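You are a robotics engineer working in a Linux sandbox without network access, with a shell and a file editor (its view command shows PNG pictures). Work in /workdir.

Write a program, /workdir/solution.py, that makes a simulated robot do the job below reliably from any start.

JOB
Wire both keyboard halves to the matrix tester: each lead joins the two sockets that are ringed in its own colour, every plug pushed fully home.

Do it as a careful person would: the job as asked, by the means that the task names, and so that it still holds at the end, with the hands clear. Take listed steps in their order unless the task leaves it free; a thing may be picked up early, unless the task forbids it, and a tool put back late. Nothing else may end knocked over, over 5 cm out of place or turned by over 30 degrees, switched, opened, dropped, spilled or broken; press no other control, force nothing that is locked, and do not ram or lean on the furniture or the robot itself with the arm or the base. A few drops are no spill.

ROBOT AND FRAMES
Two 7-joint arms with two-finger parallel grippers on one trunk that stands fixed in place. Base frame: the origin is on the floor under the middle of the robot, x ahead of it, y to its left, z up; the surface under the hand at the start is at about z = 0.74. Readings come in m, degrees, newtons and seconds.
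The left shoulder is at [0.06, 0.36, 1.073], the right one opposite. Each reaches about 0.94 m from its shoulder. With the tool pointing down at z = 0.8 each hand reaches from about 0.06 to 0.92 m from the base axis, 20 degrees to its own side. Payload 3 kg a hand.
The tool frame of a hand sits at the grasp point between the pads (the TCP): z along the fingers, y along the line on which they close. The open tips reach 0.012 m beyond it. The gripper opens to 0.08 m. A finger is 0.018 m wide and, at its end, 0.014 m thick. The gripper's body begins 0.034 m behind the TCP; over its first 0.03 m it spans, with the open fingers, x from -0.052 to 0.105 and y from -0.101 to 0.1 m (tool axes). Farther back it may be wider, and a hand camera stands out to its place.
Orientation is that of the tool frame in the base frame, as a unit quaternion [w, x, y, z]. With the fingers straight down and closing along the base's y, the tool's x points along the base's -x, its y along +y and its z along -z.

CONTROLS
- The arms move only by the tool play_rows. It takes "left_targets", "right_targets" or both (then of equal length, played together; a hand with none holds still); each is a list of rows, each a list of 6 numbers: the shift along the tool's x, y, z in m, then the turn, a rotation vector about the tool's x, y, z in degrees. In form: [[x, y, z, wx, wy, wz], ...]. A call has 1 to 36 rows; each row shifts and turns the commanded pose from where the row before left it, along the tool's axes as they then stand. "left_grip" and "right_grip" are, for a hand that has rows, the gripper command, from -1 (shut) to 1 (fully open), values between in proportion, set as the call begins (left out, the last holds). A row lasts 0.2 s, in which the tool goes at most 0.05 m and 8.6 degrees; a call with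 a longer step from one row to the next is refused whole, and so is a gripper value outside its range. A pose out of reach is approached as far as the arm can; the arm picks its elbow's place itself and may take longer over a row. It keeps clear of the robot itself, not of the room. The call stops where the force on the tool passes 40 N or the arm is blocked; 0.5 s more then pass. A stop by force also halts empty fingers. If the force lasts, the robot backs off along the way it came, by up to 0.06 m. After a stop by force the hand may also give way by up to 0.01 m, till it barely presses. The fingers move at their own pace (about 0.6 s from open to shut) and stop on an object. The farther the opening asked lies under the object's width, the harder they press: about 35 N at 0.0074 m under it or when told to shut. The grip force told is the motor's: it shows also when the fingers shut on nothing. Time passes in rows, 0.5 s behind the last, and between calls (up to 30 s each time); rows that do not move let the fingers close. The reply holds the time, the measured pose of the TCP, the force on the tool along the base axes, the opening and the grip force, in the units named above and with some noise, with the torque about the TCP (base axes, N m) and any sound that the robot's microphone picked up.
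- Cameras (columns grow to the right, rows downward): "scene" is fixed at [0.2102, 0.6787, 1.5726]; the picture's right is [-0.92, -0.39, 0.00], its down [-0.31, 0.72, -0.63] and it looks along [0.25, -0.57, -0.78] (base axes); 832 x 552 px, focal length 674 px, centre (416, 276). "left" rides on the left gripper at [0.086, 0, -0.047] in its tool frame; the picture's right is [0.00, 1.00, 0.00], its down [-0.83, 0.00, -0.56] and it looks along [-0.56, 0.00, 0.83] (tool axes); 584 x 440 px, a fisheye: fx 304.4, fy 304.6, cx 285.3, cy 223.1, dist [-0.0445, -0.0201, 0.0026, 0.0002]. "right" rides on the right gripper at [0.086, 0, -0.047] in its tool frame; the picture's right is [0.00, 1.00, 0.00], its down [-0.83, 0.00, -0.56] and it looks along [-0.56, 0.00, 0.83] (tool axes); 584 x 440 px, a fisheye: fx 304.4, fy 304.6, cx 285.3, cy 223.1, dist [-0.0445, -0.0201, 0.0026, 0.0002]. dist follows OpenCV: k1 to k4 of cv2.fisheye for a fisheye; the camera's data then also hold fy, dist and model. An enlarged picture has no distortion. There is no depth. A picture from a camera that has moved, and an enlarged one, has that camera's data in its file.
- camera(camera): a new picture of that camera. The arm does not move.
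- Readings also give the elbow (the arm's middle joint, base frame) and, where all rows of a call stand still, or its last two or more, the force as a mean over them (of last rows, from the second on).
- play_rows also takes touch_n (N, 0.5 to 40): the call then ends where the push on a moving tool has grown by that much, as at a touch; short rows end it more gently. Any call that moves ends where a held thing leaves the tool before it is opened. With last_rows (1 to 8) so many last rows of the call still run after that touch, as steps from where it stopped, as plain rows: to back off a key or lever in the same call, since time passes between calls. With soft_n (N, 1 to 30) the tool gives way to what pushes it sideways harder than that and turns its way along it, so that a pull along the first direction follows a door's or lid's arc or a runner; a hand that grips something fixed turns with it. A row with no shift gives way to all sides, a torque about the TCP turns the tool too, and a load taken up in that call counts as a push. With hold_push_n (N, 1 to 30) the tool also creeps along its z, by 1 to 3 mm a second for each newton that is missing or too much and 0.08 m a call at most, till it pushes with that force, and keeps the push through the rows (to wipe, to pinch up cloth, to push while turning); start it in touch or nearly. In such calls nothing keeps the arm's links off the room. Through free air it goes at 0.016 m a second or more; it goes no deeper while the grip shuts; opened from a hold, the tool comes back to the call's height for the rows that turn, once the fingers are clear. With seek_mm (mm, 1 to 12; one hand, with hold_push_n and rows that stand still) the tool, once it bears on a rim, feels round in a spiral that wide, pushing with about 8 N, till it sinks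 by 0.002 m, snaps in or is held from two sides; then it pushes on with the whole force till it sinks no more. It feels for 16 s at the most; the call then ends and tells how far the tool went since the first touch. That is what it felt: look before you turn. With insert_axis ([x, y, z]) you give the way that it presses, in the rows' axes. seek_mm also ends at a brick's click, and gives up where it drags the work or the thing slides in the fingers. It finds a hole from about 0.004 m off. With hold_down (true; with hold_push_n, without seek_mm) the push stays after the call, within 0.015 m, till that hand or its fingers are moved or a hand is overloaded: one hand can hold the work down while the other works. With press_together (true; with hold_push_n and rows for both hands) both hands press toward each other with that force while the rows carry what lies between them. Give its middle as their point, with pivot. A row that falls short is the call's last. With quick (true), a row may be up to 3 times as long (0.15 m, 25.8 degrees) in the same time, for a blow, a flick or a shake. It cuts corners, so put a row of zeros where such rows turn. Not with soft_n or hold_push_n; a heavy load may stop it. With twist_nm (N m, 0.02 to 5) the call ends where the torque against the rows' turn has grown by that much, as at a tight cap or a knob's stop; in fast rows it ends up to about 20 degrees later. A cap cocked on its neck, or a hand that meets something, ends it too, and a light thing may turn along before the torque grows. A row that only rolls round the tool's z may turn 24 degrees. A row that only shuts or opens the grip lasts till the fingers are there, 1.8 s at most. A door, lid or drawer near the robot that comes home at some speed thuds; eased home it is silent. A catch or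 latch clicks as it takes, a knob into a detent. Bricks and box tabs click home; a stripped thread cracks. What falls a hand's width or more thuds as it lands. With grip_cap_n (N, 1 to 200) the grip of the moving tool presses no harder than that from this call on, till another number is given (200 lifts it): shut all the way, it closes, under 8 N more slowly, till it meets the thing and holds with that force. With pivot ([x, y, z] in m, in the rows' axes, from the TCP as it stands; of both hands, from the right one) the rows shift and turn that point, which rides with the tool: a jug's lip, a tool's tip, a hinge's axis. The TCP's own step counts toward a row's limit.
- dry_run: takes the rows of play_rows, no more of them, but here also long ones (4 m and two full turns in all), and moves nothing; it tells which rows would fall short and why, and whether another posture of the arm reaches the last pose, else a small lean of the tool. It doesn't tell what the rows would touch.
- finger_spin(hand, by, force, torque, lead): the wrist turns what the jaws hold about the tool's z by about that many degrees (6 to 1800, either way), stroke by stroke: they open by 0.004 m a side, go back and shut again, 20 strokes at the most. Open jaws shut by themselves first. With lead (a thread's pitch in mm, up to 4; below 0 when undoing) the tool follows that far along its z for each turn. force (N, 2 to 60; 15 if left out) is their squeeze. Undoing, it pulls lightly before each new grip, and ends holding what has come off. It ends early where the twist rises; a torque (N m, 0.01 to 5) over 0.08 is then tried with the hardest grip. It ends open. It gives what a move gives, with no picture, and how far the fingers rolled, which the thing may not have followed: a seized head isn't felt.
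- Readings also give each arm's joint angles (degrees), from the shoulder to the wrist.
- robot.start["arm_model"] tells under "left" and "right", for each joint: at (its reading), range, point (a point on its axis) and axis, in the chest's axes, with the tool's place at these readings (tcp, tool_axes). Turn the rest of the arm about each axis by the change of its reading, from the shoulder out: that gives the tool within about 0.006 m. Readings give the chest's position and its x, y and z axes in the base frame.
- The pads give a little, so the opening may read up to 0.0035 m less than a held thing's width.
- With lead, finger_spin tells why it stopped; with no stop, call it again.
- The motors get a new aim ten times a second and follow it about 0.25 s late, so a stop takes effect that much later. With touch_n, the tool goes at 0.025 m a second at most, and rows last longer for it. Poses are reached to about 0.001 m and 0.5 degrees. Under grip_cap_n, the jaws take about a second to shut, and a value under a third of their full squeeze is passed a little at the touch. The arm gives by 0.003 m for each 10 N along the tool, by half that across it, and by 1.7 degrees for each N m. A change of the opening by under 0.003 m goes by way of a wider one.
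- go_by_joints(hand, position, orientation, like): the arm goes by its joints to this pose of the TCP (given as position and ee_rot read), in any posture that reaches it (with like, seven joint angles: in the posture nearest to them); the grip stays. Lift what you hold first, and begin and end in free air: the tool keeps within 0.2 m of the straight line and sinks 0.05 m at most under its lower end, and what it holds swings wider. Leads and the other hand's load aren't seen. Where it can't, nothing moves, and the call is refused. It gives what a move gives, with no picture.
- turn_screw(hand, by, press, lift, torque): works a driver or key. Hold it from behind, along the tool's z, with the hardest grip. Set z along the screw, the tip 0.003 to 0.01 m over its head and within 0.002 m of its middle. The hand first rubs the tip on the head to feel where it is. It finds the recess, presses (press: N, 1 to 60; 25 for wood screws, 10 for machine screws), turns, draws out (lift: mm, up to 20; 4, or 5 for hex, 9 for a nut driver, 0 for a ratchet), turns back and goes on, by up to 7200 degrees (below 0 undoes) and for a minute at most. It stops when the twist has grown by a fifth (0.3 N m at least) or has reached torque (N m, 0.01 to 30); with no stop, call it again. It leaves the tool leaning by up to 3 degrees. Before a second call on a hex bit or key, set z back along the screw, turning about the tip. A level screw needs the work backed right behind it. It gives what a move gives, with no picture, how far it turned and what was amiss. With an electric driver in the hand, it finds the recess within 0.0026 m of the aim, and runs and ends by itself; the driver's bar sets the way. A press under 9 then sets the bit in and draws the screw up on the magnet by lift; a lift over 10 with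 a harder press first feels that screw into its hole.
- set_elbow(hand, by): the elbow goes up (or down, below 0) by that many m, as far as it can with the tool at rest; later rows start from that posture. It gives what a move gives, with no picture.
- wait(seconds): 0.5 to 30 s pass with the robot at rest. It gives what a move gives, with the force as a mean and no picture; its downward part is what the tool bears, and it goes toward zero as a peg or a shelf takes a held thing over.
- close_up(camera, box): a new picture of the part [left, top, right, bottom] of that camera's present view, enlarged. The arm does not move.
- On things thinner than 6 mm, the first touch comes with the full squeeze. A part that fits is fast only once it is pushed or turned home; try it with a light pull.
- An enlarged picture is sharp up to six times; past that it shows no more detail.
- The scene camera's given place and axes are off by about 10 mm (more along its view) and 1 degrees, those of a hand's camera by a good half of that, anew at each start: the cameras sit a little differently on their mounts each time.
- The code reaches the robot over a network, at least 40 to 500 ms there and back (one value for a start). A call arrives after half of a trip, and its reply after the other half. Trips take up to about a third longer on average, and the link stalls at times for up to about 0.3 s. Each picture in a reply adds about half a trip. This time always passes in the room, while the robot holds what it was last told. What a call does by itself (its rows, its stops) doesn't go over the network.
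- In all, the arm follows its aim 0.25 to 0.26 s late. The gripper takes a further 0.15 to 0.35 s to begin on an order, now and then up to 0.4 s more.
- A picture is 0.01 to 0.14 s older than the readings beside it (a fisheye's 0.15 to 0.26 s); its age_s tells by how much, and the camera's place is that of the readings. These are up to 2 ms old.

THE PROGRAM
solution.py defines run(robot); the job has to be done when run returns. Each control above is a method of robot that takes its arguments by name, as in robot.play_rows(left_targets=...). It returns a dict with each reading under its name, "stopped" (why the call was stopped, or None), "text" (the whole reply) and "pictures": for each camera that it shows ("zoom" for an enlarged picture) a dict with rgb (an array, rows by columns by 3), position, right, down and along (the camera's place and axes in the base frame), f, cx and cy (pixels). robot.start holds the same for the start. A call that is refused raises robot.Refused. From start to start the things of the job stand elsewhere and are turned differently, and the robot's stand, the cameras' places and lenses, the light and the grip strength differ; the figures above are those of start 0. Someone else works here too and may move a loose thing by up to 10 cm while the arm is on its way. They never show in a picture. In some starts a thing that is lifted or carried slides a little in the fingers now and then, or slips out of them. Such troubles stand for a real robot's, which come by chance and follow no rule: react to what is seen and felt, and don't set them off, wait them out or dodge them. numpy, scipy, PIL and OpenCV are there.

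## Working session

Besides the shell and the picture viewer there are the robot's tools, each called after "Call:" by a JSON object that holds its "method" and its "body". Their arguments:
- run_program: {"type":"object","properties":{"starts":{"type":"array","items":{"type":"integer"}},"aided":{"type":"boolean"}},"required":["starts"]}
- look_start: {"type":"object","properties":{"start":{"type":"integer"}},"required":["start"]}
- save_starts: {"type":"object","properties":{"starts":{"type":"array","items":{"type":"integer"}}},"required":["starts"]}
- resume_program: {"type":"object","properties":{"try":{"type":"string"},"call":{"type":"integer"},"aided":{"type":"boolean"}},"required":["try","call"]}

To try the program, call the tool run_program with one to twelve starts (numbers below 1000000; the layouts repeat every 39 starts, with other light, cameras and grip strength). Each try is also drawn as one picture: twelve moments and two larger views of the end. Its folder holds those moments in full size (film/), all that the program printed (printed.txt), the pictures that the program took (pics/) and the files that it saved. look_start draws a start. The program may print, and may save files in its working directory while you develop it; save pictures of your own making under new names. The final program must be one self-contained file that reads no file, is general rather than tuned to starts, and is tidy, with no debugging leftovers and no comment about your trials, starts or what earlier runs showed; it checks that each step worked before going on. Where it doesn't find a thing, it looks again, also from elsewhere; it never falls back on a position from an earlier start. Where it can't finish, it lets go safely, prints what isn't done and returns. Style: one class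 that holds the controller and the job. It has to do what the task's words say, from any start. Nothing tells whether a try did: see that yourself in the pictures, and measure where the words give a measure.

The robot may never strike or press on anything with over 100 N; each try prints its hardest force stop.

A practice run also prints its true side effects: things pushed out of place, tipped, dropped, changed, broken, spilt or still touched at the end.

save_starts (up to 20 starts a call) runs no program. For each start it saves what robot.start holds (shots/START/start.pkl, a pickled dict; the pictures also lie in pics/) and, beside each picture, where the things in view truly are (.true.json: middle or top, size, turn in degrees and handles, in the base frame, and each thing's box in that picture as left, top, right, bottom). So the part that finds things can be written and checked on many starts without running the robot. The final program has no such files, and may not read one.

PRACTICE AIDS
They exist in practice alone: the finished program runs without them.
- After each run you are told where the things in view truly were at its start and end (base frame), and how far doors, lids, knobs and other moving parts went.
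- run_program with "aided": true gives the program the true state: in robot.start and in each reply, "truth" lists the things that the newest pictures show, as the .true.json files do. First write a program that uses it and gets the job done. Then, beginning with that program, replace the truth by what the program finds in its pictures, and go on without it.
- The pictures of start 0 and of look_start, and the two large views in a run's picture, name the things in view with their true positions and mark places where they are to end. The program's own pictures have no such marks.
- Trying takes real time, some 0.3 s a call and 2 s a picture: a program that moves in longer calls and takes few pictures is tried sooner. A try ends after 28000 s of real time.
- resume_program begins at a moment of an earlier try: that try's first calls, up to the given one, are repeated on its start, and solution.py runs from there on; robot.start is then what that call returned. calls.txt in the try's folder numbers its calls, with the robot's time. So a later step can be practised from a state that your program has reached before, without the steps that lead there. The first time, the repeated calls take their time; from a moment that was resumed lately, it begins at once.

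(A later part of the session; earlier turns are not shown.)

View /workdir/runs/012_start5/film.png

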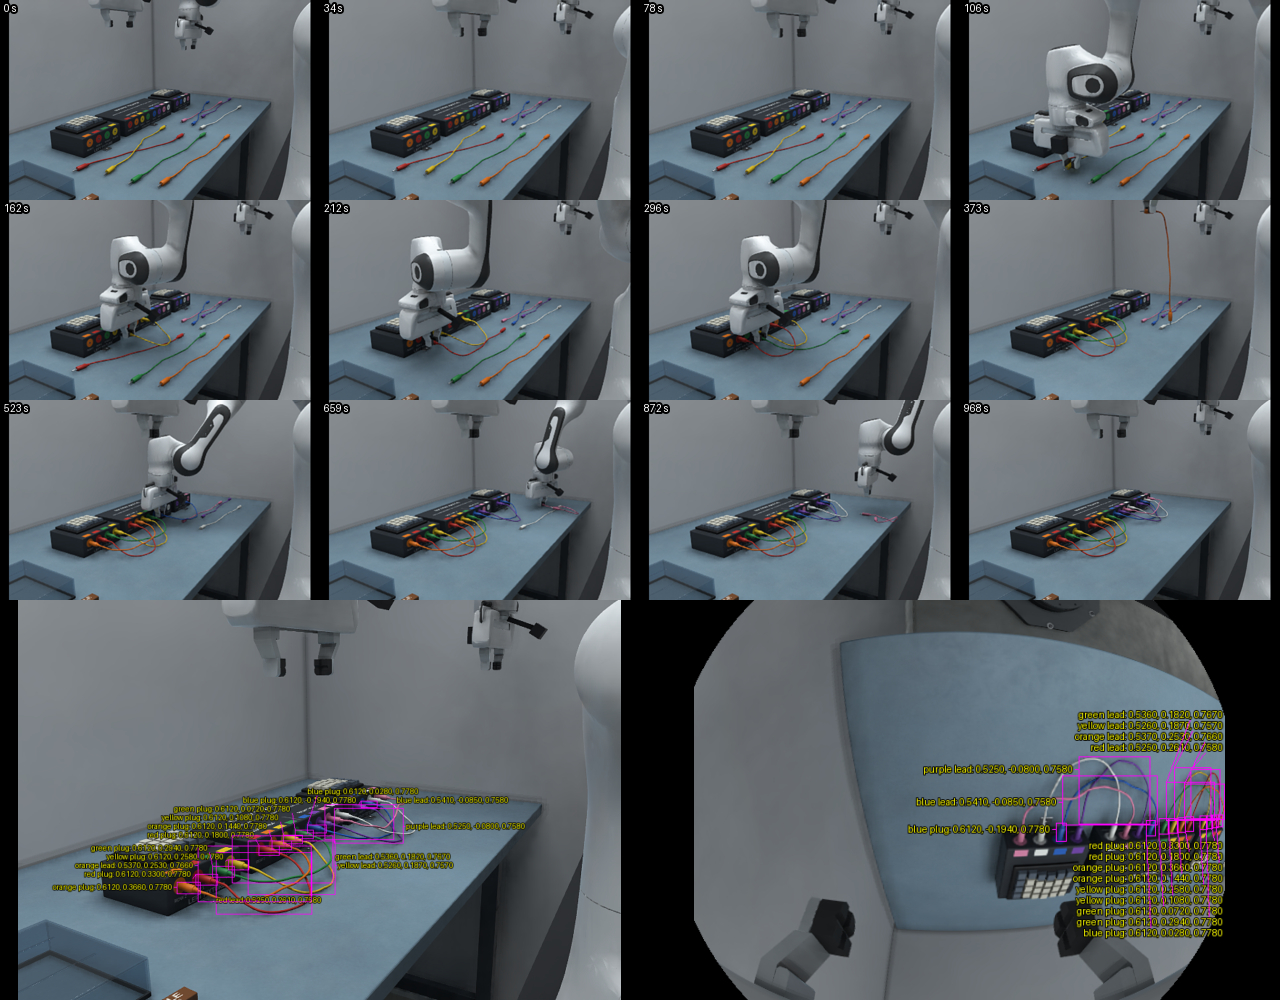

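```bash
cd /workdir; wc -l src/*; cat build.sh; cat src/a_head.py; cat src/z_dev.py
```

```text
   76 src/a_head.py
  377 src/b_vision.py
  144 src/c_plan.py
  482 src/d_job.py
   95 src/z_dev.py
 1174 total
#!/bin/sh
cd /workdir
if [ "$1" = final ]; then cat src/a_head.py src/b_vision.py src/c_plan.py src/d_job.py > solution.py
else cat src/a_head.py src/b_vision.py src/c_plan.py src/d_job.py src/z_dev.py > solution.py; fi
python3 -m py_compile solution.py && wc -l solution.py
"""Wire both keyboard halves to the matrix tester.

Each hand camera finds the row of sockets and calibrates itself on it.  Each lead is then
lifted clear by one plug, laid down with its other plug on a free spot, and plugged in one end
after the other.  Lengths are in metres and angles in degrees.  A pose is a position of the TCP
with the tool's (yaw, pitch, roll).  Bench coordinates are (u, d, h): to the left along the row
of sockets from its middle, out from the boxes' front, and up from the table.
"""
import contextlib
import itertools
from types import SimpleNamespace as Record

import cv2
import numpy as np
from scipy import ndimage
from scipy.optimize import least_squares, linear_sum_assignment
from scipy.spatial.transform import Rotation

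# The robot.
SIDE = {"left": 1, "right": -1}
SHOULDER = np.array([0.06, 0.36, 1.073])
WRIST_BACK, WRIST_ASIDE, SHORTEST_ARM, LONGEST_ARM = 0.207, 0.088, 0.22, 0.712
WRIST_MIDDLE, WRIST_RANGE = -45, 164
STIFFNESS = 3300
CAMERA_IN_TOOL = np.array([0.086, 0.0, -0.047])
FINGER_TIP, FINGER_WIDTH, FINGER_THICKNESS = 0.012, 0.018, 0.014
# Points on the palm, the block before it, the camera and the fingers, in the tool frame.
UNDERSIDE = np.array(
    [(x, y, -0.034) for x in (-0.022, 0.022) for y in np.linspace(-0.102, 0.102, 35)]
    + [(x, y, -0.046) for x in (-0.052, -0.04) for y in (-0.022, 0, 0.022)]
    + [(x, y, -0.036) for x in (0.07, 0.112) for y in (-0.016, 0.016)]
    + [(x, side * y, z) for x in (-0.009, 0.009) for side in (-1, 1)
       for y, z in ((0.01, 0.012), (0.024, 0.012), (0.026, -0.006), (0.037, -0.025))])
UP = np.array([0.0, 0.0, 1.0])

# The tester and the two fixtures.
TABLE_Z = 0.74
SOCKET_U = np.array([315, 279, 243, 207, 129, 93, 57, 21,
                     -21, -57, -93, -129, -207, -243, -279, -315]) / 1000
SOCKET_H, RING_RADIUS = 0.038, 0.012
BOX_H, BOX_U, LABEL_D = 0.058, 0.342, -0.0105
KEYS_H, KEYS_U, KEYS_D = 0.077, 0.185, -0.03
WALL_U = -0.595

# The leads.  A plug's nose is the front of its barrel, where the pin begins.
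PIN, BARREL, BARREL_RADIUS, CABLE_RADIUS = 0.014, 0.026, 0.0059, 0.0018
# A plug's edges as seen from behind: (distance behind the nose, radius, turn toward the camera).
FRONT_ARC = [(0.001, BARREL_RADIUS, turn) for turn in (15, 30, 45, 58, 70, 83)]
SLEEVE_FOOT = [(0.028, 0.0038, turn) for turn in (20, 40, 60, 80)]
REAR_OUTLINE = [(0.026, 0.0055, -23), (0.026, 0.0055, -34), (0.026, 0.0055, -44),
                (0.0325, 0.0032, 0), (0.034, 0.003, 0), (0.0355, 0.00275, 0),
                (0.036, 0.0026, -15), (0.036, 0.0026, -30)]
COLOURS = ("red", "orange", "yellow", "green", "blue", "purple", "pink", "white")
WHITE = COLOURS.index("white")
# Their (R, G, B) as multiples of the table's colour, up to brightness.
TINTS = np.array([[3.0, 1, 0.9], [2.05, 1, 0.41], [1.34, 1, 0.27], [0.52, 1, 0.57],
                  [0.66, 1, 1.62], [1.68, 1, 1.82], [1.82, 1, 1.13], [1.15, 1, 0.895]])
PLUG_MATCH, HELD_MATCH = 0.63, 0.45

# The way of working.
PARKED = np.array([0.40, 0.38, 1.08, 0, 0, 0])
OPENING, GRIP_BEHIND_NOSE, SHORTEST_NOSE = 0.019, 0.016, 0.012
TABLE_CLEARANCE, SHALLOWEST_GRIP, SOUND_GRIP = 0.001, 0.0002, 0.0035
TRAVEL_H, HANG_H, STANDOFF = 0.10, 0.40, 0.036
LANDING_REACH, TAIL_REACH, LOOPS_D = 0.335, 0.282, 0.2
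# The TCP while a hanging lead is laid down: (distance from where its tail lands, height).
LAYING = [(0.08, HANG_H), (0.12, 0.30), (0.20, 0.24), (0.27, 0.17), (0.32, 0.11)]
# Looks at the rings: the camera's (bearing, dip, distance) and the tool's (yaw, pitch).
RING_LOOKS = [(0, 45, 0.25, 0, 0), (30, 55, 0.22, 75, -10), (0, 35, 0.2, 0, 25),
              (0, 40, 0.17, 0, 10), (-30, 55, 0.22, -75, -10), (0, 55, 0.22, 0, -20)]
# Looks at the table: the camera's (u, d), with u counted toward the hand's own side.
TABLE_LOOKS = [(0.2, 0.17), (0.02, 0.21), (0.36, 0.13)]
# Where the pin is tried, one place after the other: (aside, up) from the socket's middle.
HOLE_SEARCH = [(0, 0), (0, 0), (0, 0.0015), (0, -0.0015), (0.0015, 0), (-0.0015, 0)]
# Parts of a hand camera's picture.
BETWEEN_FINGERS, FOUR_SOCKETS = [198, 245, 373, 420], [160, 180, 410, 330]


# ---- development logging
import time, pickle, traceback, sys
np.set_printoptions(suppress=True, precision=4, linewidth=200)
_LOG = open("log.txt", "w", buffering=1)
_T0 = time.time()
_N = [0]
_W = [None]
def log(*a):
    print(*a, file=_LOG)
def _short(v):
    if isinstance(v, Record):
        return "{" + " ".join(f"{k}={COLOURS[x] if k == 'colour' and np.isscalar(x) else _short(x)}" for k, x in vars(v).items() if k not in ("mate", "view", "leads", "barrels", "bulky", "points", "us", "ds", "rgb", "bare", "bench", "axes", "focal", "dist", "light", "centre", "tails", "seated")) + "}"
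    if isinstance(v, (list, tuple)):
        return "[" + ", ".join(_short(x) for x in v[:2]) + ("...]" if len(v) > 2 else "]")
    if isinstance(v, (float, np.floating)):
        return "%.4g" % v
    if isinstance(v, np.ndarray):
        return "(" + " ".join("%.4f" % x if abs(x) < 2 and k < 3 else "%.1f" % x for k, x in enumerate(v.ravel()[:8])) + ")"
    return str(v)[:60]
_call0 = Wiring.call
def _call(self, control, **arguments):
    reply = _call0(self, control, **arguments)
    _N[0] += 1
    h = self.hand
    if control == "play_rows":
        log("  #%d t=%.0f/%.0f %s %d rows" % (_N[0], reply["time_s"], time.time() - _T0, h[0], len(arguments[h + "_targets"])), _short(self.pose()),
            "err", np.round((self.pose() - self.aim)[:3] * 1e3, 1), "F", reply[h + "_force"], "w", reply[h + "_width"], "j3=%.0f ey=%.2f" % (reply[h + "_joint angles"][2], reply[h + "_elbow"][1]),
            *[f"{k[-4:]}={v:.2g}" for k, v in arguments.items() if "targets" not in k], "STOP " + reply["stopped"][11:100] if reply["stopped"] else "", reply.get("heard") or "")
    else:
        log("  #%d %s" % (_N[0], control), {k: v for k, v in arguments.items() if k in ("camera", "box")})
        if control != "go_by_joints":
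            if "truth" in reply and _W[0] is not None:
                log("     truth", [(t["centre"], t.get("tilt")) for t in reply["truth"] if t["name"] == COLOURS[_W[0]] + " plug"])
            _STATE["pics"][_N[0]] = {h: self.pose()}
    return reply
Wiring.call = _call
_reaches = Wiring.reaches
def _reaches2(self, *poses):
    _N[0] += 1
    r = _reaches(self, *poses)
    if not r: log("  #%d dry" % _N[0], r)
    return r
Wiring.reaches = _reaches2
_STATE = {"pics": {}, "events": [], "seated": {}}
def _trace(owner, name, show=True, result=True):
    f = owner[name] if isinstance(owner, dict) else getattr(owner, name)
    def g(*a, **k):
        args = a if isinstance(owner, dict) else a[1:]
        if name == "pick": _W[0] = args[0].plug.colour
        if name == "unplug": _W[0] = args[0].colour
        if show: log(">", name, *[_short(x) for x in args])
        if name in ("insert", "pick"): _STATE["events"].append((name, _N[0], pickle.loads(pickle.dumps(args))))
        t = time.process_time()
        try:
            r = f(*a, **k)
        except Setback as e:
            if not getattr(e, "told", 0): log("!!", name, e)
            e.told = 1
            raise
        if result and (r is not None or name == "seat_gap"): log("<", name, _short(r), "cpu %.1f" % (time.process_time() - t))
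        if not isinstance(owner, dict):
            s = a[0]
            _STATE["seated"][_N[0]] = [(x.seated, list(x.tails)) for x in s.sockets]
            _STATE.update(mount=s.mount, table=s.table, bench=s.bench, sockets=s.sockets)
            pickle.dump(_STATE, open("state.pkl", "wb"))
        return r
    if isinstance(owner, dict): owner[name] = g
    else: setattr(owner, name, g)
for _n in ("find_sockets", "calibrate_hand", "survey", "pick", "carry", "insert", "let_go", "inspect", "unplug", "park", "fetch"):
    if hasattr(Wiring, _n): _trace(Wiring, _n, True, _n == "inspect")
for _n in ("home_pose", "enter", "press_home", "wire_one"):
    _trace(Wiring, _n, False, _n != "wire_one")
for _n in ("fit_held", "seat_gap"):
    _trace(globals(), _n, False)
_fp, _ch = fit_plug, Wiring.choices
def fit_plug(view, colour, middle, yaw, search, turn):
    r = _fp(view, colour, middle, yaw, search, turn)
    if turn < 180: log("    fit", _short(r))
    return r
def _choices(self, chart, sockets):
    t = time.process_time()
    r = _ch(self, chart, sockets)
    log("    choices cpu %.1f" % (time.process_time() - t), *["%s(%.0f,%.0f)>%.0f:%.1f%s" % (COLOURS[g.plug.colour][:2], *np.array(to_bench(self.bench, g.plug.middle))[:2] * 1e3, g.socket.u * 1e3, g.cost, "?" * int(g.doubtful)) for g in sorted(r, key=lambda g: g.cost)[:7]])
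    return r
Wiring.choices = _choices
_run = run
def run(robot):
    try:
        _run(robot)
    except BaseException:
        log(traceback.format_exc())
        raise
    log("END real %.0f" % (time.time() - _T0))
```

```bash
cd /workdir; cat src/b_vision.py
```

```text
# ---------------------------------------------------------------------------- geometry

def unit(vectors):
    return vectors / np.maximum(np.linalg.norm(vectors, axis=-1, keepdims=True), 1e-12)


def heading(yaw, climb=0.0):
    """The unit vector(s) of a compass direction and a climb."""
    yaw, climb = np.broadcast_arrays(np.radians(yaw), np.radians(climb))
    return np.stack([np.cos(yaw) * np.cos(climb), np.sin(yaw) * np.cos(climb), np.sin(climb)], -1)


def bearing(vector):
    return np.degrees(np.arctan2(vector[1], vector[0]))


def wrap(angle):
    return (angle + 180) % 360 - 180


def tool_axes(angles):
    """At zero the fingers point down with the camera toward the robot; pitch leans them ahead."""
    yaw, pitch, roll = angles
    return Rotation.from_euler("ZXY", [yaw, roll, 180 - pitch], degrees=True).as_matrix()


def grid(*ranges):
    """All combinations of the given values, one to a row."""
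    return np.stack(np.meshgrid(*ranges, indexing="ij"), -1).reshape(-1, len(ranges))


def spread(half, step):
    return step * np.arange(-round(half / step), round(half / step) + 1)


def to_base(bench, u, d, h=0.0):
    u, d, h = (np.asarray(value, float)[..., None] for value in (u, d, h))
    return bench.origin + u * heading(bench.yaw + 90) - d * heading(bench.yaw) + h * UP


def to_bench(bench, points):
    offset = points - bench.origin
    return offset @ heading(bench.yaw + 90), -offset @ heading(bench.yaw), offset @ UP


# ---------------------------------------------------------------------------- cameras

def make_view(picture, mount):
    """A picture with its camera; mount corrects the camera's given place (shift, then turn)."""
    axes = Rotation.from_matrix(np.transpose([picture[k] for k in ("right", "down", "along")]))
    return Record(rgb=picture["rgb"],
                  position=np.asarray(picture["position"]) + axes.apply(mount[:3]),
                  axes=(axes * Rotation.from_rotvec(mount[3:])).as_matrix(),
                  focal=np.array([picture["f"], picture.get("fy", picture["f"])]),
                  centre=np.array([picture["cx"], picture["cy"]]),
                  dist=picture["dist"] if picture.get("model") == "fisheye" else None)


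def project(view, points):
    local = (points - view.position) @ view.axes
    if view.dist is None:
        scale = 1 / np.maximum(local[..., 2], 1e-6)
    else:
        off_axis = np.maximum(np.hypot(local[..., 0], local[..., 1]), 1e-9)
        angle = np.arctan2(off_axis, local[..., 2])
        scale = angle * np.polyval([*view.dist[::-1], 1], angle ** 2) / off_axis
    return local[..., :2] * scale[..., None] * view.focal + view.centre


def sample(view, image, points):
    """What an image of this view holds where it shows the points; zero outside of it."""
    pixels = project(view, points).astype(np.float32).reshape(-1, 2)
    padded = np.pad(pixels, ((0, -len(pixels) % 1024), (0, 0))).reshape(-1, 1024, 2)
    values = cv2.remap(image, padded, None, cv2.INTER_LINEAR).reshape(-1, *image.shape[2:])
    return values[:len(pixels)].reshape(points.shape[:-1] + image.shape[2:])


# ---------------------------------------------------------------------------- colours

def chroma(rgb, table):
    """How a colour departs from the table's, whatever its brightness."""
    ratio = (rgb + 4) / (table + 4)
    return ratio / ratio.mean(-1, keepdims=True) - 1


TINT_CHROMA = (TINTS / TINTS.mean(-1, keepdims=True) - 1).astype(np.float32)


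def lead_amounts(rgb, table, shade):
    """For each lead's colour, how fully each pixel shows it; shade is the table's light there."""
    tint = chroma(rgb, table).astype(np.float32)
    strength = np.linalg.norm(tint, axis=-1)
    agreement = unit(tint) @ unit(TINT_CHROMA).T
    amounts = np.clip(tint @ TINT_CHROMA.T / (TINT_CHROMA ** 2).sum(1) * 2.2 - 0.45, 0, 1)
    nearest = agreement[..., :WHITE].argmax(-1)
    for colour in range(WHITE):
        amounts[..., colour] *= (nearest == colour) & (strength > 0.13)
    light = (rgb / table).min(-1) / shade
    coloured = cv2.dilate(amounts[..., :WHITE].max(-1), np.ones((3, 3)))
    amounts[..., WHITE] *= (np.clip((light - 0.8) / 0.3, 0, 1) * (strength < 0.25)
                            * (agreement[..., WHITE] > 0.75) * (coloured < 0.5))
    amounts[rgb.max(-1) < 14] = 0
    return np.ascontiguousarray(np.moveaxis(amounts, -1, 0))


def table_shade(rgb, table):
    """How brightly the table is lit around each pixel."""
    light = cv2.resize((rgb / table).mean(-1).astype(np.float32), None, fx=1 / 8, fy=1 / 8,
                       interpolation=cv2.INTER_AREA)
    tint = cv2.resize(np.linalg.norm(chroma(cv2.blur(rgb, (3, 3)), table), axis=-1),
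                      light.shape[::-1], interpolation=cv2.INTER_AREA)
    bare = (tint < 0.07).astype(np.float32)
    usual = np.median(light[bare > 0]) if bare.any() else np.median(light)
    bare *= light > 0.45 * usual
    blurred = [cv2.GaussianBlur(a, (0, 0), 3) for a in (light * bare, bare)]
    return cv2.resize((blurred[0] + 0.02 * usual) / (blurred[1] + 0.02), rgb.shape[1::-1])


def read_colours(view, table):
    """Adds to a view the leads' colours, the bare table and the light on a scale of ratios."""
    view.table = table
    view.light = np.log(cv2.GaussianBlur(view.rgb, (0, 0), 1) + 15)
    rgb = cv2.GaussianBlur(view.rgb, (0, 0), 0.6 if view.dist is not None else 1.2)
    shade = table_shade(rgb, table)
    view.leads = lead_amounts(rgb, table, shade)
    light = (rgb / table).mean(-1) / shade
    tint = np.linalg.norm(chroma(cv2.blur(rgb, (3, 3)), table), axis=-1)
    view.bare = ((tint < 0.09) & (light > 0.5) & (light < 1.25)).astype(np.float32)
    return view


# ---------------------------------------------------------------------------- sockets

def find_bench(view):
    """The row of coloured labels on the dark boxes gives the sockets' rough place, or None."""
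    xs, ys = np.arange(1.0, 0.35, -0.002), np.arange(0.7, -0.7, -0.002)
    points = grid(xs, ys, [TABLE_Z + BOX_H]).reshape(len(xs), len(ys), 3)
    light = np.log(sample(view, view.rgb, points).max(-1) + 8)
    label = cv2.erode(cv2.blur(light, (3, 1)), np.ones((3, 7)))
    beside, behind = cv2.blur(light, (3, 5)), cv2.blur(light, (11, 1))
    around = np.maximum.reduce([np.roll(beside, 9, 1), np.roll(beside, -9, 1),
                                np.roll(behind, 7, 0)])
    contrast = cv2.dilate(np.clip(label - around, 0, 0.7), np.ones((3, 3)))
    contrast = cv2.GaussianBlur(contrast, (0, 0), 1)
    best, bench = 4.0, None
    for yaw in spread(25, 0.5):
        shifts = np.round(SOCKET_U[:, None] * heading(yaw + 90)[:2] / 0.002).astype(int)
        total = sum(np.roll(contrast, shift, (0, 1)) for shift in shifts)
        if total.max() > best:
            best = total.max()
            origin = points.reshape(-1, 3)[total.argmax()] + LABEL_D * heading(yaw) - BOX_H * UP
            bench = Record(origin=origin, yaw=yaw)
    return bench


def fit_ring(view, centre, yaw, search):
    """The true centre and the colour of the ring that is expected at centre, or None."""
    across = heading(yaw + 90)
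    turns = np.linspace(0, 2 * np.pi, 48, endpoint=False)
    spokes = np.cos(turns)[:, None] * across + np.sin(turns)[:, None] * UP
    light = np.log(view.rgb.max(-1) + 5)
    places = centre + grid(*[spread(search, 0.001)] * 2) @ np.array([across, UP])
    inside, outside = (sample(view, light, places[:, None] + radius * spokes).mean(-1)
                       for radius in (RING_RADIUS - 0.002, RING_RADIUS + 0.002))
    centre = places[np.argmax(inside - outside)]
    radii = RING_RADIUS + spread(0.004, 0.0001)
    model = np.c_[np.cos(turns), np.sin(turns), np.ones(len(turns))]
    for _ in range(2):
        values = sample(view, view.rgb, centre + spokes[:, None] * radii[:, None])
        colour, face = np.median(values[:, :10], (0, 1)), np.median(values[:, -10:], (0, 1))
        step = colour - face
        if step.max() < 8:
            return None
        edge = radii[0] + 0.0001 * (np.clip((values - face) @ step / (step @ step), 0, 1).sum(1)
                                    - 0.5)
        good = np.ones(len(turns), bool)
        for _ in range(3):
            fit = np.linalg.lstsq(model[good], edge[good], rcond=None)[0]
            miss = np.abs(edge - model @ fit)
            good = miss < max(3.5 * np.median(miss), 1e-4)
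        centre = centre + fit[0] * across + fit[1] * UP
    if np.sqrt(np.mean(miss ** 2)) > 0.0005 or abs(fit[2] - RING_RADIUS) > 0.0015:
        return None
    return Record(centre=centre, colour=colour)


def calibrate(pictures, bench, socket_u):
    """Fits the bench and a camera's mount to the rings at socket_u in that camera's pictures.
    Also gives the colours in which each ring was seen."""
    def unpack(x):
        bench = Record(origin=x[:3], yaw=np.degrees(x[3]))
        return (bench, to_base(bench, socket_u, 0, SOCKET_H),
                [make_view(picture, x[4:]) for picture in pictures])

    def misses(x):
        _, centres, views = unpack(x)
        expected = np.array([project(view, centres) for view in views])
        return np.r_[(expected[seen] - pixels).ravel(), 20 * x[4:]]

    x = np.r_[bench.origin, np.radians(bench.yaw), np.zeros(6)]
    for search in (0.016, 0.005, 0.002):
        bench, centres, views = unpack(x)
        rings = [[fit_ring(view, centre, bench.yaw, search) for centre in centres]
                 for view in views]
        seen = np.array([[ring is not None for ring in row] for row in rings])
        pixels = np.reshape([project(view, ring.centre) for view, row in zip(views, rings)
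                             for ring in row if ring], (-1, 2))
        result = least_squares(misses, x, loss="soft_l1", f_scale=0.3, x_scale=1e-3)
        x = result.x
    seen[seen.copy()] = np.hypot(*result.fun[:-6].reshape(-1, 2).T) < 1
    colours = [[rings[row][column].colour for row in np.flatnonzero(seen[:, column])]
               for column in range(len(socket_u))]
    return unpack(x)[0], x[4:], colours


# ---------------------------------------------------------------------------- plugs

def plug_points(view, noses, axes, stations, margin):
    """The stations, each on either side of each plug, moved outward by margin."""
    sight = unit(view.position - noses + axes * BARREL / 2)
    side = unit(np.cross(axes, sight))
    top = np.cross(side, axes) * np.where((sight * axes).sum(-1, keepdims=True) < 0, 1, -1)
    back, radius, turn = np.array([(back, radius, either) for back, radius, turn in stations
                                   for either in (turn, 180 - turn)]).T[..., None]
    rim = np.cos(np.radians(turn)) * side[:, None] + np.sin(np.radians(turn)) * top[:, None]
    return noses[:, None] - back * axes[:, None] + np.maximum(radius + margin, 0) * rim


def plug_match(view, colour, middles, axes, margin):
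    """Near 1 where a plug of that colour fills the outline and ends at it."""
    def along_outline(margin):
        stations = [(back, BARREL_RADIUS, 0) for back in np.linspace(0.003, 0.023, 5)]
        stations += [(-margin, BARREL_RADIUS, turn) for turn in (25, 45, 65)]
        stations += [(BARREL + margin, BARREL_RADIUS, turn) for turn in (-15, -35)]
        stations += [(0.032, 0.0033, 0), (0.035, 0.0029, 0), (0.04, CABLE_RADIUS, 0),
                     (0.045, CABLE_RADIUS, 0)]
        points = plug_points(view, middles + axes * BARREL / 2, axes, stations, margin)
        return sample(view, view.leads[colour], points).mean(-1)

    return along_outline(-margin) - along_outline(margin)


def fit_plug(view, colour, middle, yaw, search, turn):
    """Fits a plug that lies on the table near the given middle of its barrel."""
    for half, step, half_turn, turn_step, margin in ((search, 0.002, turn, 10, 0.002),
                                                     (0.002, 0.001, 8, 4, 0.0015),
                                                     (0.0008, 0.0004, 3, 1.5, 0.001)):
        tries = grid(spread(half, step), spread(half, step), [0], spread(half_turn, turn_step))
        scores = plug_match(view, colour, middle + tries[:, :3], heading(yaw + tries[:, 3]), margin)
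        best = tries[scores.argmax()]
        middle, yaw = middle + best[:3], wrap(yaw + best[3])
    match = plug_match(view, colour, middle[None], heading([yaw]), 0.002)[0]
    return Record(colour=colour, middle=middle, yaw=yaw, match=match)


def silhouette(view, plug):
    """How fully each pixel of a close view has the colour of the given plug's sleeve."""
    rgb = cv2.GaussianBlur(view.rgb, (0, 0), 1)
    sleeve = plug.nose - np.linspace(0.028, 0.036, 17)[:, None] * plug.axis + 0.002 * UP
    own = np.median(sample(view, rgb, sleeve), 0)
    tint = chroma(own, view.table)
    alike = chroma(rgb, view.table) @ tint / max(tint @ tint, 0.005)
    light = rgb @ own / max(own @ own, 1) / (0.4 if np.linalg.norm(tint) < 0.25 else 0.15)
    return (np.clip(2 * alike - 0.5, 0, 1) * np.clip(2 * light - 1.5, 0, 1)).astype(np.float32)


def fall(view, image, plugs, stations, width, margin=0.0):
    """By how much an image falls across the stations of the plugs, moved outward by margin."""
    inside, outside = (sample(view, image, plug_points(view, *plugs, stations, margin + offset))
                       for offset in (-width, width))
    return inside - outside


def rear_match(view, shape, plugs):
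    """Near 1 for the plugs whose rear outline is that of a silhouette."""
    return np.mean([fall(view, shape, plugs, REAR_OUTLINE, w) for w in (0.0003, 0.0006)], (0, 2))


def fit_held(view, expected):
    """Fits the plug between the fingers: first its two ends, then all of its edges."""
    side = unit(np.cross(expected.axis, UP))
    frame = np.array([expected.axis, side, np.cross(side, expected.axis)])
    doubt = np.array([0.003, 0.001, 0.0007, 0.04, 0.1])
    shape = silhouette(view, expected)

    def posed(x):
        return (expected.nose + x[:3] @ frame)[None], unit(expected.axis + x[3:] @ frame[1:])[None]

    def ends(noses, axes):
        return noses - np.array([[0.001], [0.03]]) * axes

    def pixels(x, margin=0.0):
        stations = FRONT_ARC + SLEEVE_FOOT + REAR_OUTLINE
        return project(view, plug_points(view, *posed(x), stations, margin)[0])

    def edges(x, margin):
        arcs = fall(view, view.light, posed(x), FRONT_ARC + SLEEVE_FOOT, 0.0001, margin)
        outline = fall(view, shape, posed(x), REAR_OUTLINE, 0.00015, margin)
        return np.r_[14 * arcs[0].max(-1), 2.5 * outline[0]]

    across = np.array([side, np.cross(side, unit(expected.nose - view.position))])
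    shifts = grid(spread(0.0016, 0.0002), spread(0.009, 0.00015)) @ across
    tries = expected.nose + shifts, np.tile(expected.axis, (len(shifts), 1))
    front = np.clip(fall(view, view.light, tries, FRONT_ARC, 0.00015).max(-1), 0, 0.35)
    best = [np.sqrt(front).mean(1).argmax(), rear_match(view, shape, tries).argmax()]
    seen = project(view, ends(expected.nose, expected.axis) + shifts[best])
    x = least_squares(lambda x: np.r_[(project(view, ends(*posed(x))) - seen).ravel(), x / doubt],
                      np.zeros(5), x_scale=doubt).x
    for reach in (0.0007, 0.0004):
        margins = spread(reach, 0.00005)
        strength = np.array([edges(x, margin) for margin in margins])
        spots = np.array([pixels(x, margin) for margin in margins])
        seen = spots[strength.argmax(0), np.arange(spots.shape[1])]
        weight = np.clip(strength.max(0), 0, 1)
        normals = unit(spots[-1] - spots[0]) * weight[:, None] / 1.5
        result = least_squares(lambda x: np.r_[((pixels(x) - seen) * normals).sum(1), x / doubt],
                               x, loss="cauchy", x_scale=doubt)
        x = result.x
    return Record(nose=posed(x)[0][0], axis=posed(x)[1][0],
                  match=np.mean(weight * (np.abs(result.fun[:-5]) < 1.3)))


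def seat_gap(view, socket, yaw):
    """How far the nose of the plug in a socket stands off from it; None if no plug is there."""
    ahead = heading(yaw)
    tries = grid(np.arange(-0.002, PIN, 0.0002), spread(0.001, 0.00025))
    noses = socket.centre + tries @ heading(yaw + np.array([180, 90]))
    plugs = noses, np.tile(ahead, (len(noses), 1))
    shape = silhouette(view, Record(nose=socket.centre - 0.002 * ahead, axis=ahead))
    front = np.clip(fall(view, view.light, plugs, FRONT_ARC, 0.0003).max(-1), 0, 0.35)
    best = (rear_match(view, shape, plugs) + np.sqrt(front).mean(1)).argmax()
    body = noses[best] - np.linspace(0.02, 0.034, 15)[:, None] * ahead
    return tries[best, 0] if sample(view, view.leads[socket.colour], body).mean() > 0.5 else None


def wider_than(mask, width):
    disc = cv2.getStructuringElement(cv2.MORPH_ELLIPSE, (width, width))
    return cv2.morphologyEx(mask.astype(np.uint8), cv2.MORPH_OPEN, disc, borderValue=0) > 0


def make_chart(view, bench, u, d):
    """The table from above at a pixel a millimetre, between the limits u and d."""
    us, ds = np.arange(*u, 0.001), np.arange(*d, 0.001)
    points = to_base(bench, us[None], ds[:, None], 0.004)
    leads = np.array([sample(view, amount, points) for amount in view.leads])
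    return Record(view=view, bench=bench, us=us, ds=ds, points=points, leads=leads,
                  barrels=np.array([wider_than(amount > 0.6, 9) for amount in leads]),
                  bulky=wider_than(sample(view, view.bare, points) < 0.5, 29))


def other_leads(layers, colour):
    return np.delete(layers, colour, 0).max(0) > 0.5


def chart_at(chart, layer, points):
    """A layer's values under the points; beyond the chart's edge, those at the edge."""
    u, d, _ = to_bench(chart.bench, points)
    index = [(d - chart.ds[0]) * 1000, (u - chart.us[0]) * 1000]
    return ndimage.map_coordinates(layer, index, order=0, mode="nearest")


def find_plugs(chart, colour):
    """The plugs of one colour that lie on the charted part of the table, best first."""
    blobs = cv2.GaussianBlur(chart.leads[colour], (0, 0), 4.5)
    peaks = np.argwhere((blobs == cv2.dilate(blobs, np.ones((15, 15)))) & (blobs > 0.42))
    plugs = []
    for row, column in sorted(peaks, key=lambda peak: -blobs[tuple(peak)])[:14]:
        middle = to_base(chart.bench, chart.us[column], chart.ds[row], BARREL_RADIUS)
        plugs.append(fit_plug(chart.view, colour, middle, 0, 0.008, 180))
    kept = []
    for plug in sorted(plugs, key=lambda plug: -plug.match):
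        if plug.match > PLUG_MATCH and all(np.linalg.norm(plug.middle - other.middle) > 0.012
                                           for other in kept):
            kept.append(plug)
    return kept
```

```bash
cd /workdir; cat src/c_plan.py
```

```text
# ---------------------------------------------------------------------------- planning

def make_rows(start, poses, step, turn=8.0):
    """Rows that lead from the start through the poses in straight lines."""
    path = [start]
    for pose in poses:
        change = pose - path[-1]
        count = np.ceil(max(np.linalg.norm(change[:3]) / step, np.abs(change[3:]).sum() / turn))
        path.extend(np.linspace(path[-1], pose, max(int(count), 1) + 1)[1:])
    rows = []
    for before, after in zip(path, path[1:]):
        back = tool_axes(before[3:]).T
        spin = Rotation.from_matrix(back @ tool_axes(after[3:])).as_rotvec(degrees=True)
        rows.append(np.r_[back @ (after - before)[:3], spin].tolist())
    return rows


def shifted(pose, shift):
    return np.r_[pose[:3] + shift, pose[3:]]


def look_pose(camera, yaw, pitch):
    """The pose that puts the hand's camera at the given place."""
    return np.r_[camera - tool_axes((yaw, pitch, 0)) @ CAMERA_IN_TOOL, yaw, pitch, 0]


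def strain(hand, pose):
    """How awkward a pose is for an arm: zero if easy, infinite if surely out of reach."""
    fingers = tool_axes(pose[3:])[:, 2]
    arm = pose[:3] - WRIST_BACK * fingers - SHOULDER * [1, SIDE[hand], 1]
    outward = unit(arm * [1, 1, 0])
    length = np.linalg.norm(arm - WRIST_ASIDE * unit(outward - (outward @ fingers) * fingers))
    twist = abs(SIDE[hand] * (pose[3] - bearing(arm)) - WRIST_MIDDLE) - WRIST_RANGE
    if not SHORTEST_ARM < length < LONGEST_ARM or twist > 25:
        return np.inf
    return (150 * max(length - LONGEST_ARM + 0.025, 0) + 30 * max(SHORTEST_ARM + 0.06 - length, 0)
            + 0.1 * max(twist + 10, 0))


def gripper_room(bench, pose, seated_u):
    """How far the gripper can sink from a pose before it nears a box, a key or a seated plug."""
    u, d, h = to_bench(bench, pose[:3] + UNDERSIDE @ tool_axes(pose[3:]).T)
    over_box = (np.abs(u) < BOX_U + 0.003) & (d < 0.003)
    over_keys = over_box & (np.abs(u) > KEYS_U) & (d < KEYS_D)
    over_plug = (np.abs(u[:, None] - seated_u) < 0.008).any(1) & (d < 0.04)
    tops = [np.inf, KEYS_H + 0.004, BOX_H + 0.0003, SOCKET_H + BARREL_RADIUS + 0.002]
    return np.min(h - np.select([u < WALL_U, over_keys, over_box, over_plug], tops, -np.inf))


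def clutter(chart, plug):
    """Whether a cable lies beside a plug or across its sleeve, and whether it can't be taken."""
    def covered(layer, along, aside):
        aside = np.arange(*aside, 0.001)
        spots = grid(np.arange(*along, 0.001), np.r_[-aside, aside])
        points = plug.middle + spots @ heading(plug.yaw + np.array([0, 90]))
        return chart_at(chart, layer, points).sum()

    cables = other_leads(chart.leads, plug.colour)
    solid = other_leads(chart.barrels, plug.colour) | chart.bulky
    fingers = (-0.013, 0.0075)
    return Record(beside=covered(cables, fingers, (0.004, 0.025)) > 12,
                  across=covered(cables, (-0.045, -0.013), (0.0005, 0.002)) > 8,
                  blocked=(covered(solid, fingers, (0.004, 0.024)) > 25
                           or covered(cables, fingers, (0.0005, 0.004)) > 24))


def grasp_pose(bench, plug, angles, seated_u):
    """The lowest pose for taking a lying plug, and how far the fingertips reach past its axis."""
    axes = tool_axes(angles)
    centre = plug.middle + (BARREL / 2 - GRIP_BEHIND_NOSE) * heading(plug.yaw)
    corner = np.abs(axes[2, :2]) @ [FINGER_WIDTH / 2, OPENING / 2 + FINGER_THICKNESS]
    depth = (BARREL_RADIUS - corner - TABLE_CLEARANCE) / -axes[2, 2]
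    pose = np.r_[centre + (depth - FINGER_TIP) * axes[:, 2], angles]
    lift = np.clip(-gripper_room(bench, pose, seated_u), 0, 1)
    return shifted(pose, lift * UP), depth - lift


def socket_pose(bench, socket, pitch, standoff=0.0):
    """The pose that holds a plug in the usual way with its nose this far before the socket."""
    angles = (bench.yaw, pitch, 0)
    centre = socket.centre - (standoff + GRIP_BEHIND_NOSE) * heading(bench.yaw)
    return np.r_[centre + (BARREL_RADIUS - FINGER_TIP) * tool_axes(angles)[:, 2], angles]


def holds(bench, socket):
    """The hands and pitches with which a plug can be pushed into a socket, each with a cost."""
    for hand, pitch in itertools.product(SIDE, (0, 5, 10, 14)):
        cost = (0.1 * pitch + 1.5 * (hand != socket.hand)
                + strain(hand, socket_pose(bench, socket, pitch, -0.004)))
        if cost < np.inf:
            yield Record(hand=hand, pitch=pitch, cost=cost)


def grasps(bench, plug, socket, seated_u):
    """The ways to take a lying plug to a socket.  Near a box the hand rolls away from it."""
    away = np.sign(wrap(plug.yaw - bench.yaw))
    for hold in holds(bench, socket):
        pose, depth = None, SHALLOWEST_GRIP
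        for roll in (0, 3, 6, 8, 9, 10, 11, 12):
            rolled = grasp_pose(bench, plug, (plug.yaw, hold.pitch, -away * roll), seated_u)
            if rolled[1] > depth:
                pose, depth = rolled
            elif pose is not None:
                break
        for turn in (-360, 0, 360) if pose is not None else ():
            turned = pose + [0, 0, 0, turn, 0, 0]
            cost = (hold.cost + strain(hold.hand, turned) + 1200 * max(SOUND_GRIP - depth, 0)
                    + 0.03 * max(abs(turned[3] - bench.yaw) - 150, 0))
            if cost < np.inf:
                yield Record(hand=hold.hand, pose=turned, plug=plug, socket=socket, cost=cost)


def cheapest(options):
    return min(options, key=lambda option: option.cost, default=None)


def best_landing(chart, socket, seated_u):
    """Where to lay the tail of a lead that goes into this socket first, with a cost."""
    bench = chart.bench
    to_cable, to_bulk = (ndimage.distance_transform_edt(~layer) / 1000 for layer in (
        other_leads(chart.leads, socket.colour),
        other_leads(chart.barrels, socket.colour) | chart.bulky))
    start = to_base(bench, socket.u, STANDOFF + GRIP_BEHIND_NOSE, BARREL_RADIUS)
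    side = np.sign(socket.mate.u - socket.u)
    best = Record(cost=np.inf)
    for yaw in bench.yaw + 180 - side * np.arange(30, 90, 2):
        landing = start + LANDING_REACH * heading(yaw)
        tail = start + TAIL_REACH * heading(yaw) - 0.015 * heading(bench.yaw)
        u, d, _ = to_bench(bench, landing)
        if abs(u) > BOX_U + 0.11 or not 0.07 < d < 0.26:
            continue
        around = tail + grid(*[spread(0.015, 0.0075)] * 2, [0])
        cost = (100 * np.maximum(0.032 - chart_at(chart, to_cable, around), 0).mean()
                + 400 * np.maximum(0.04 - chart_at(chart, to_bulk, around), 0).mean()
                + sum(60 * max(0.07 - np.linalg.norm(tail - spot), 0) for spot in socket.tails))
        for aside in (-0.015, 0.015) if cost < best.cost else ():
            plug = Record(middle=tail + aside * heading(bench.yaw), yaw=bench.yaw + side * 92)
            grasp = cheapest(grasps(bench, plug, socket.mate, seated_u))
            cost += min(grasp.cost, 10) / 2 if grasp else 6
        if cost < best.cost:
            best = Record(cost=cost, point=landing, tail=tail, yaw=wrap(yaw + 180))
    return best
```

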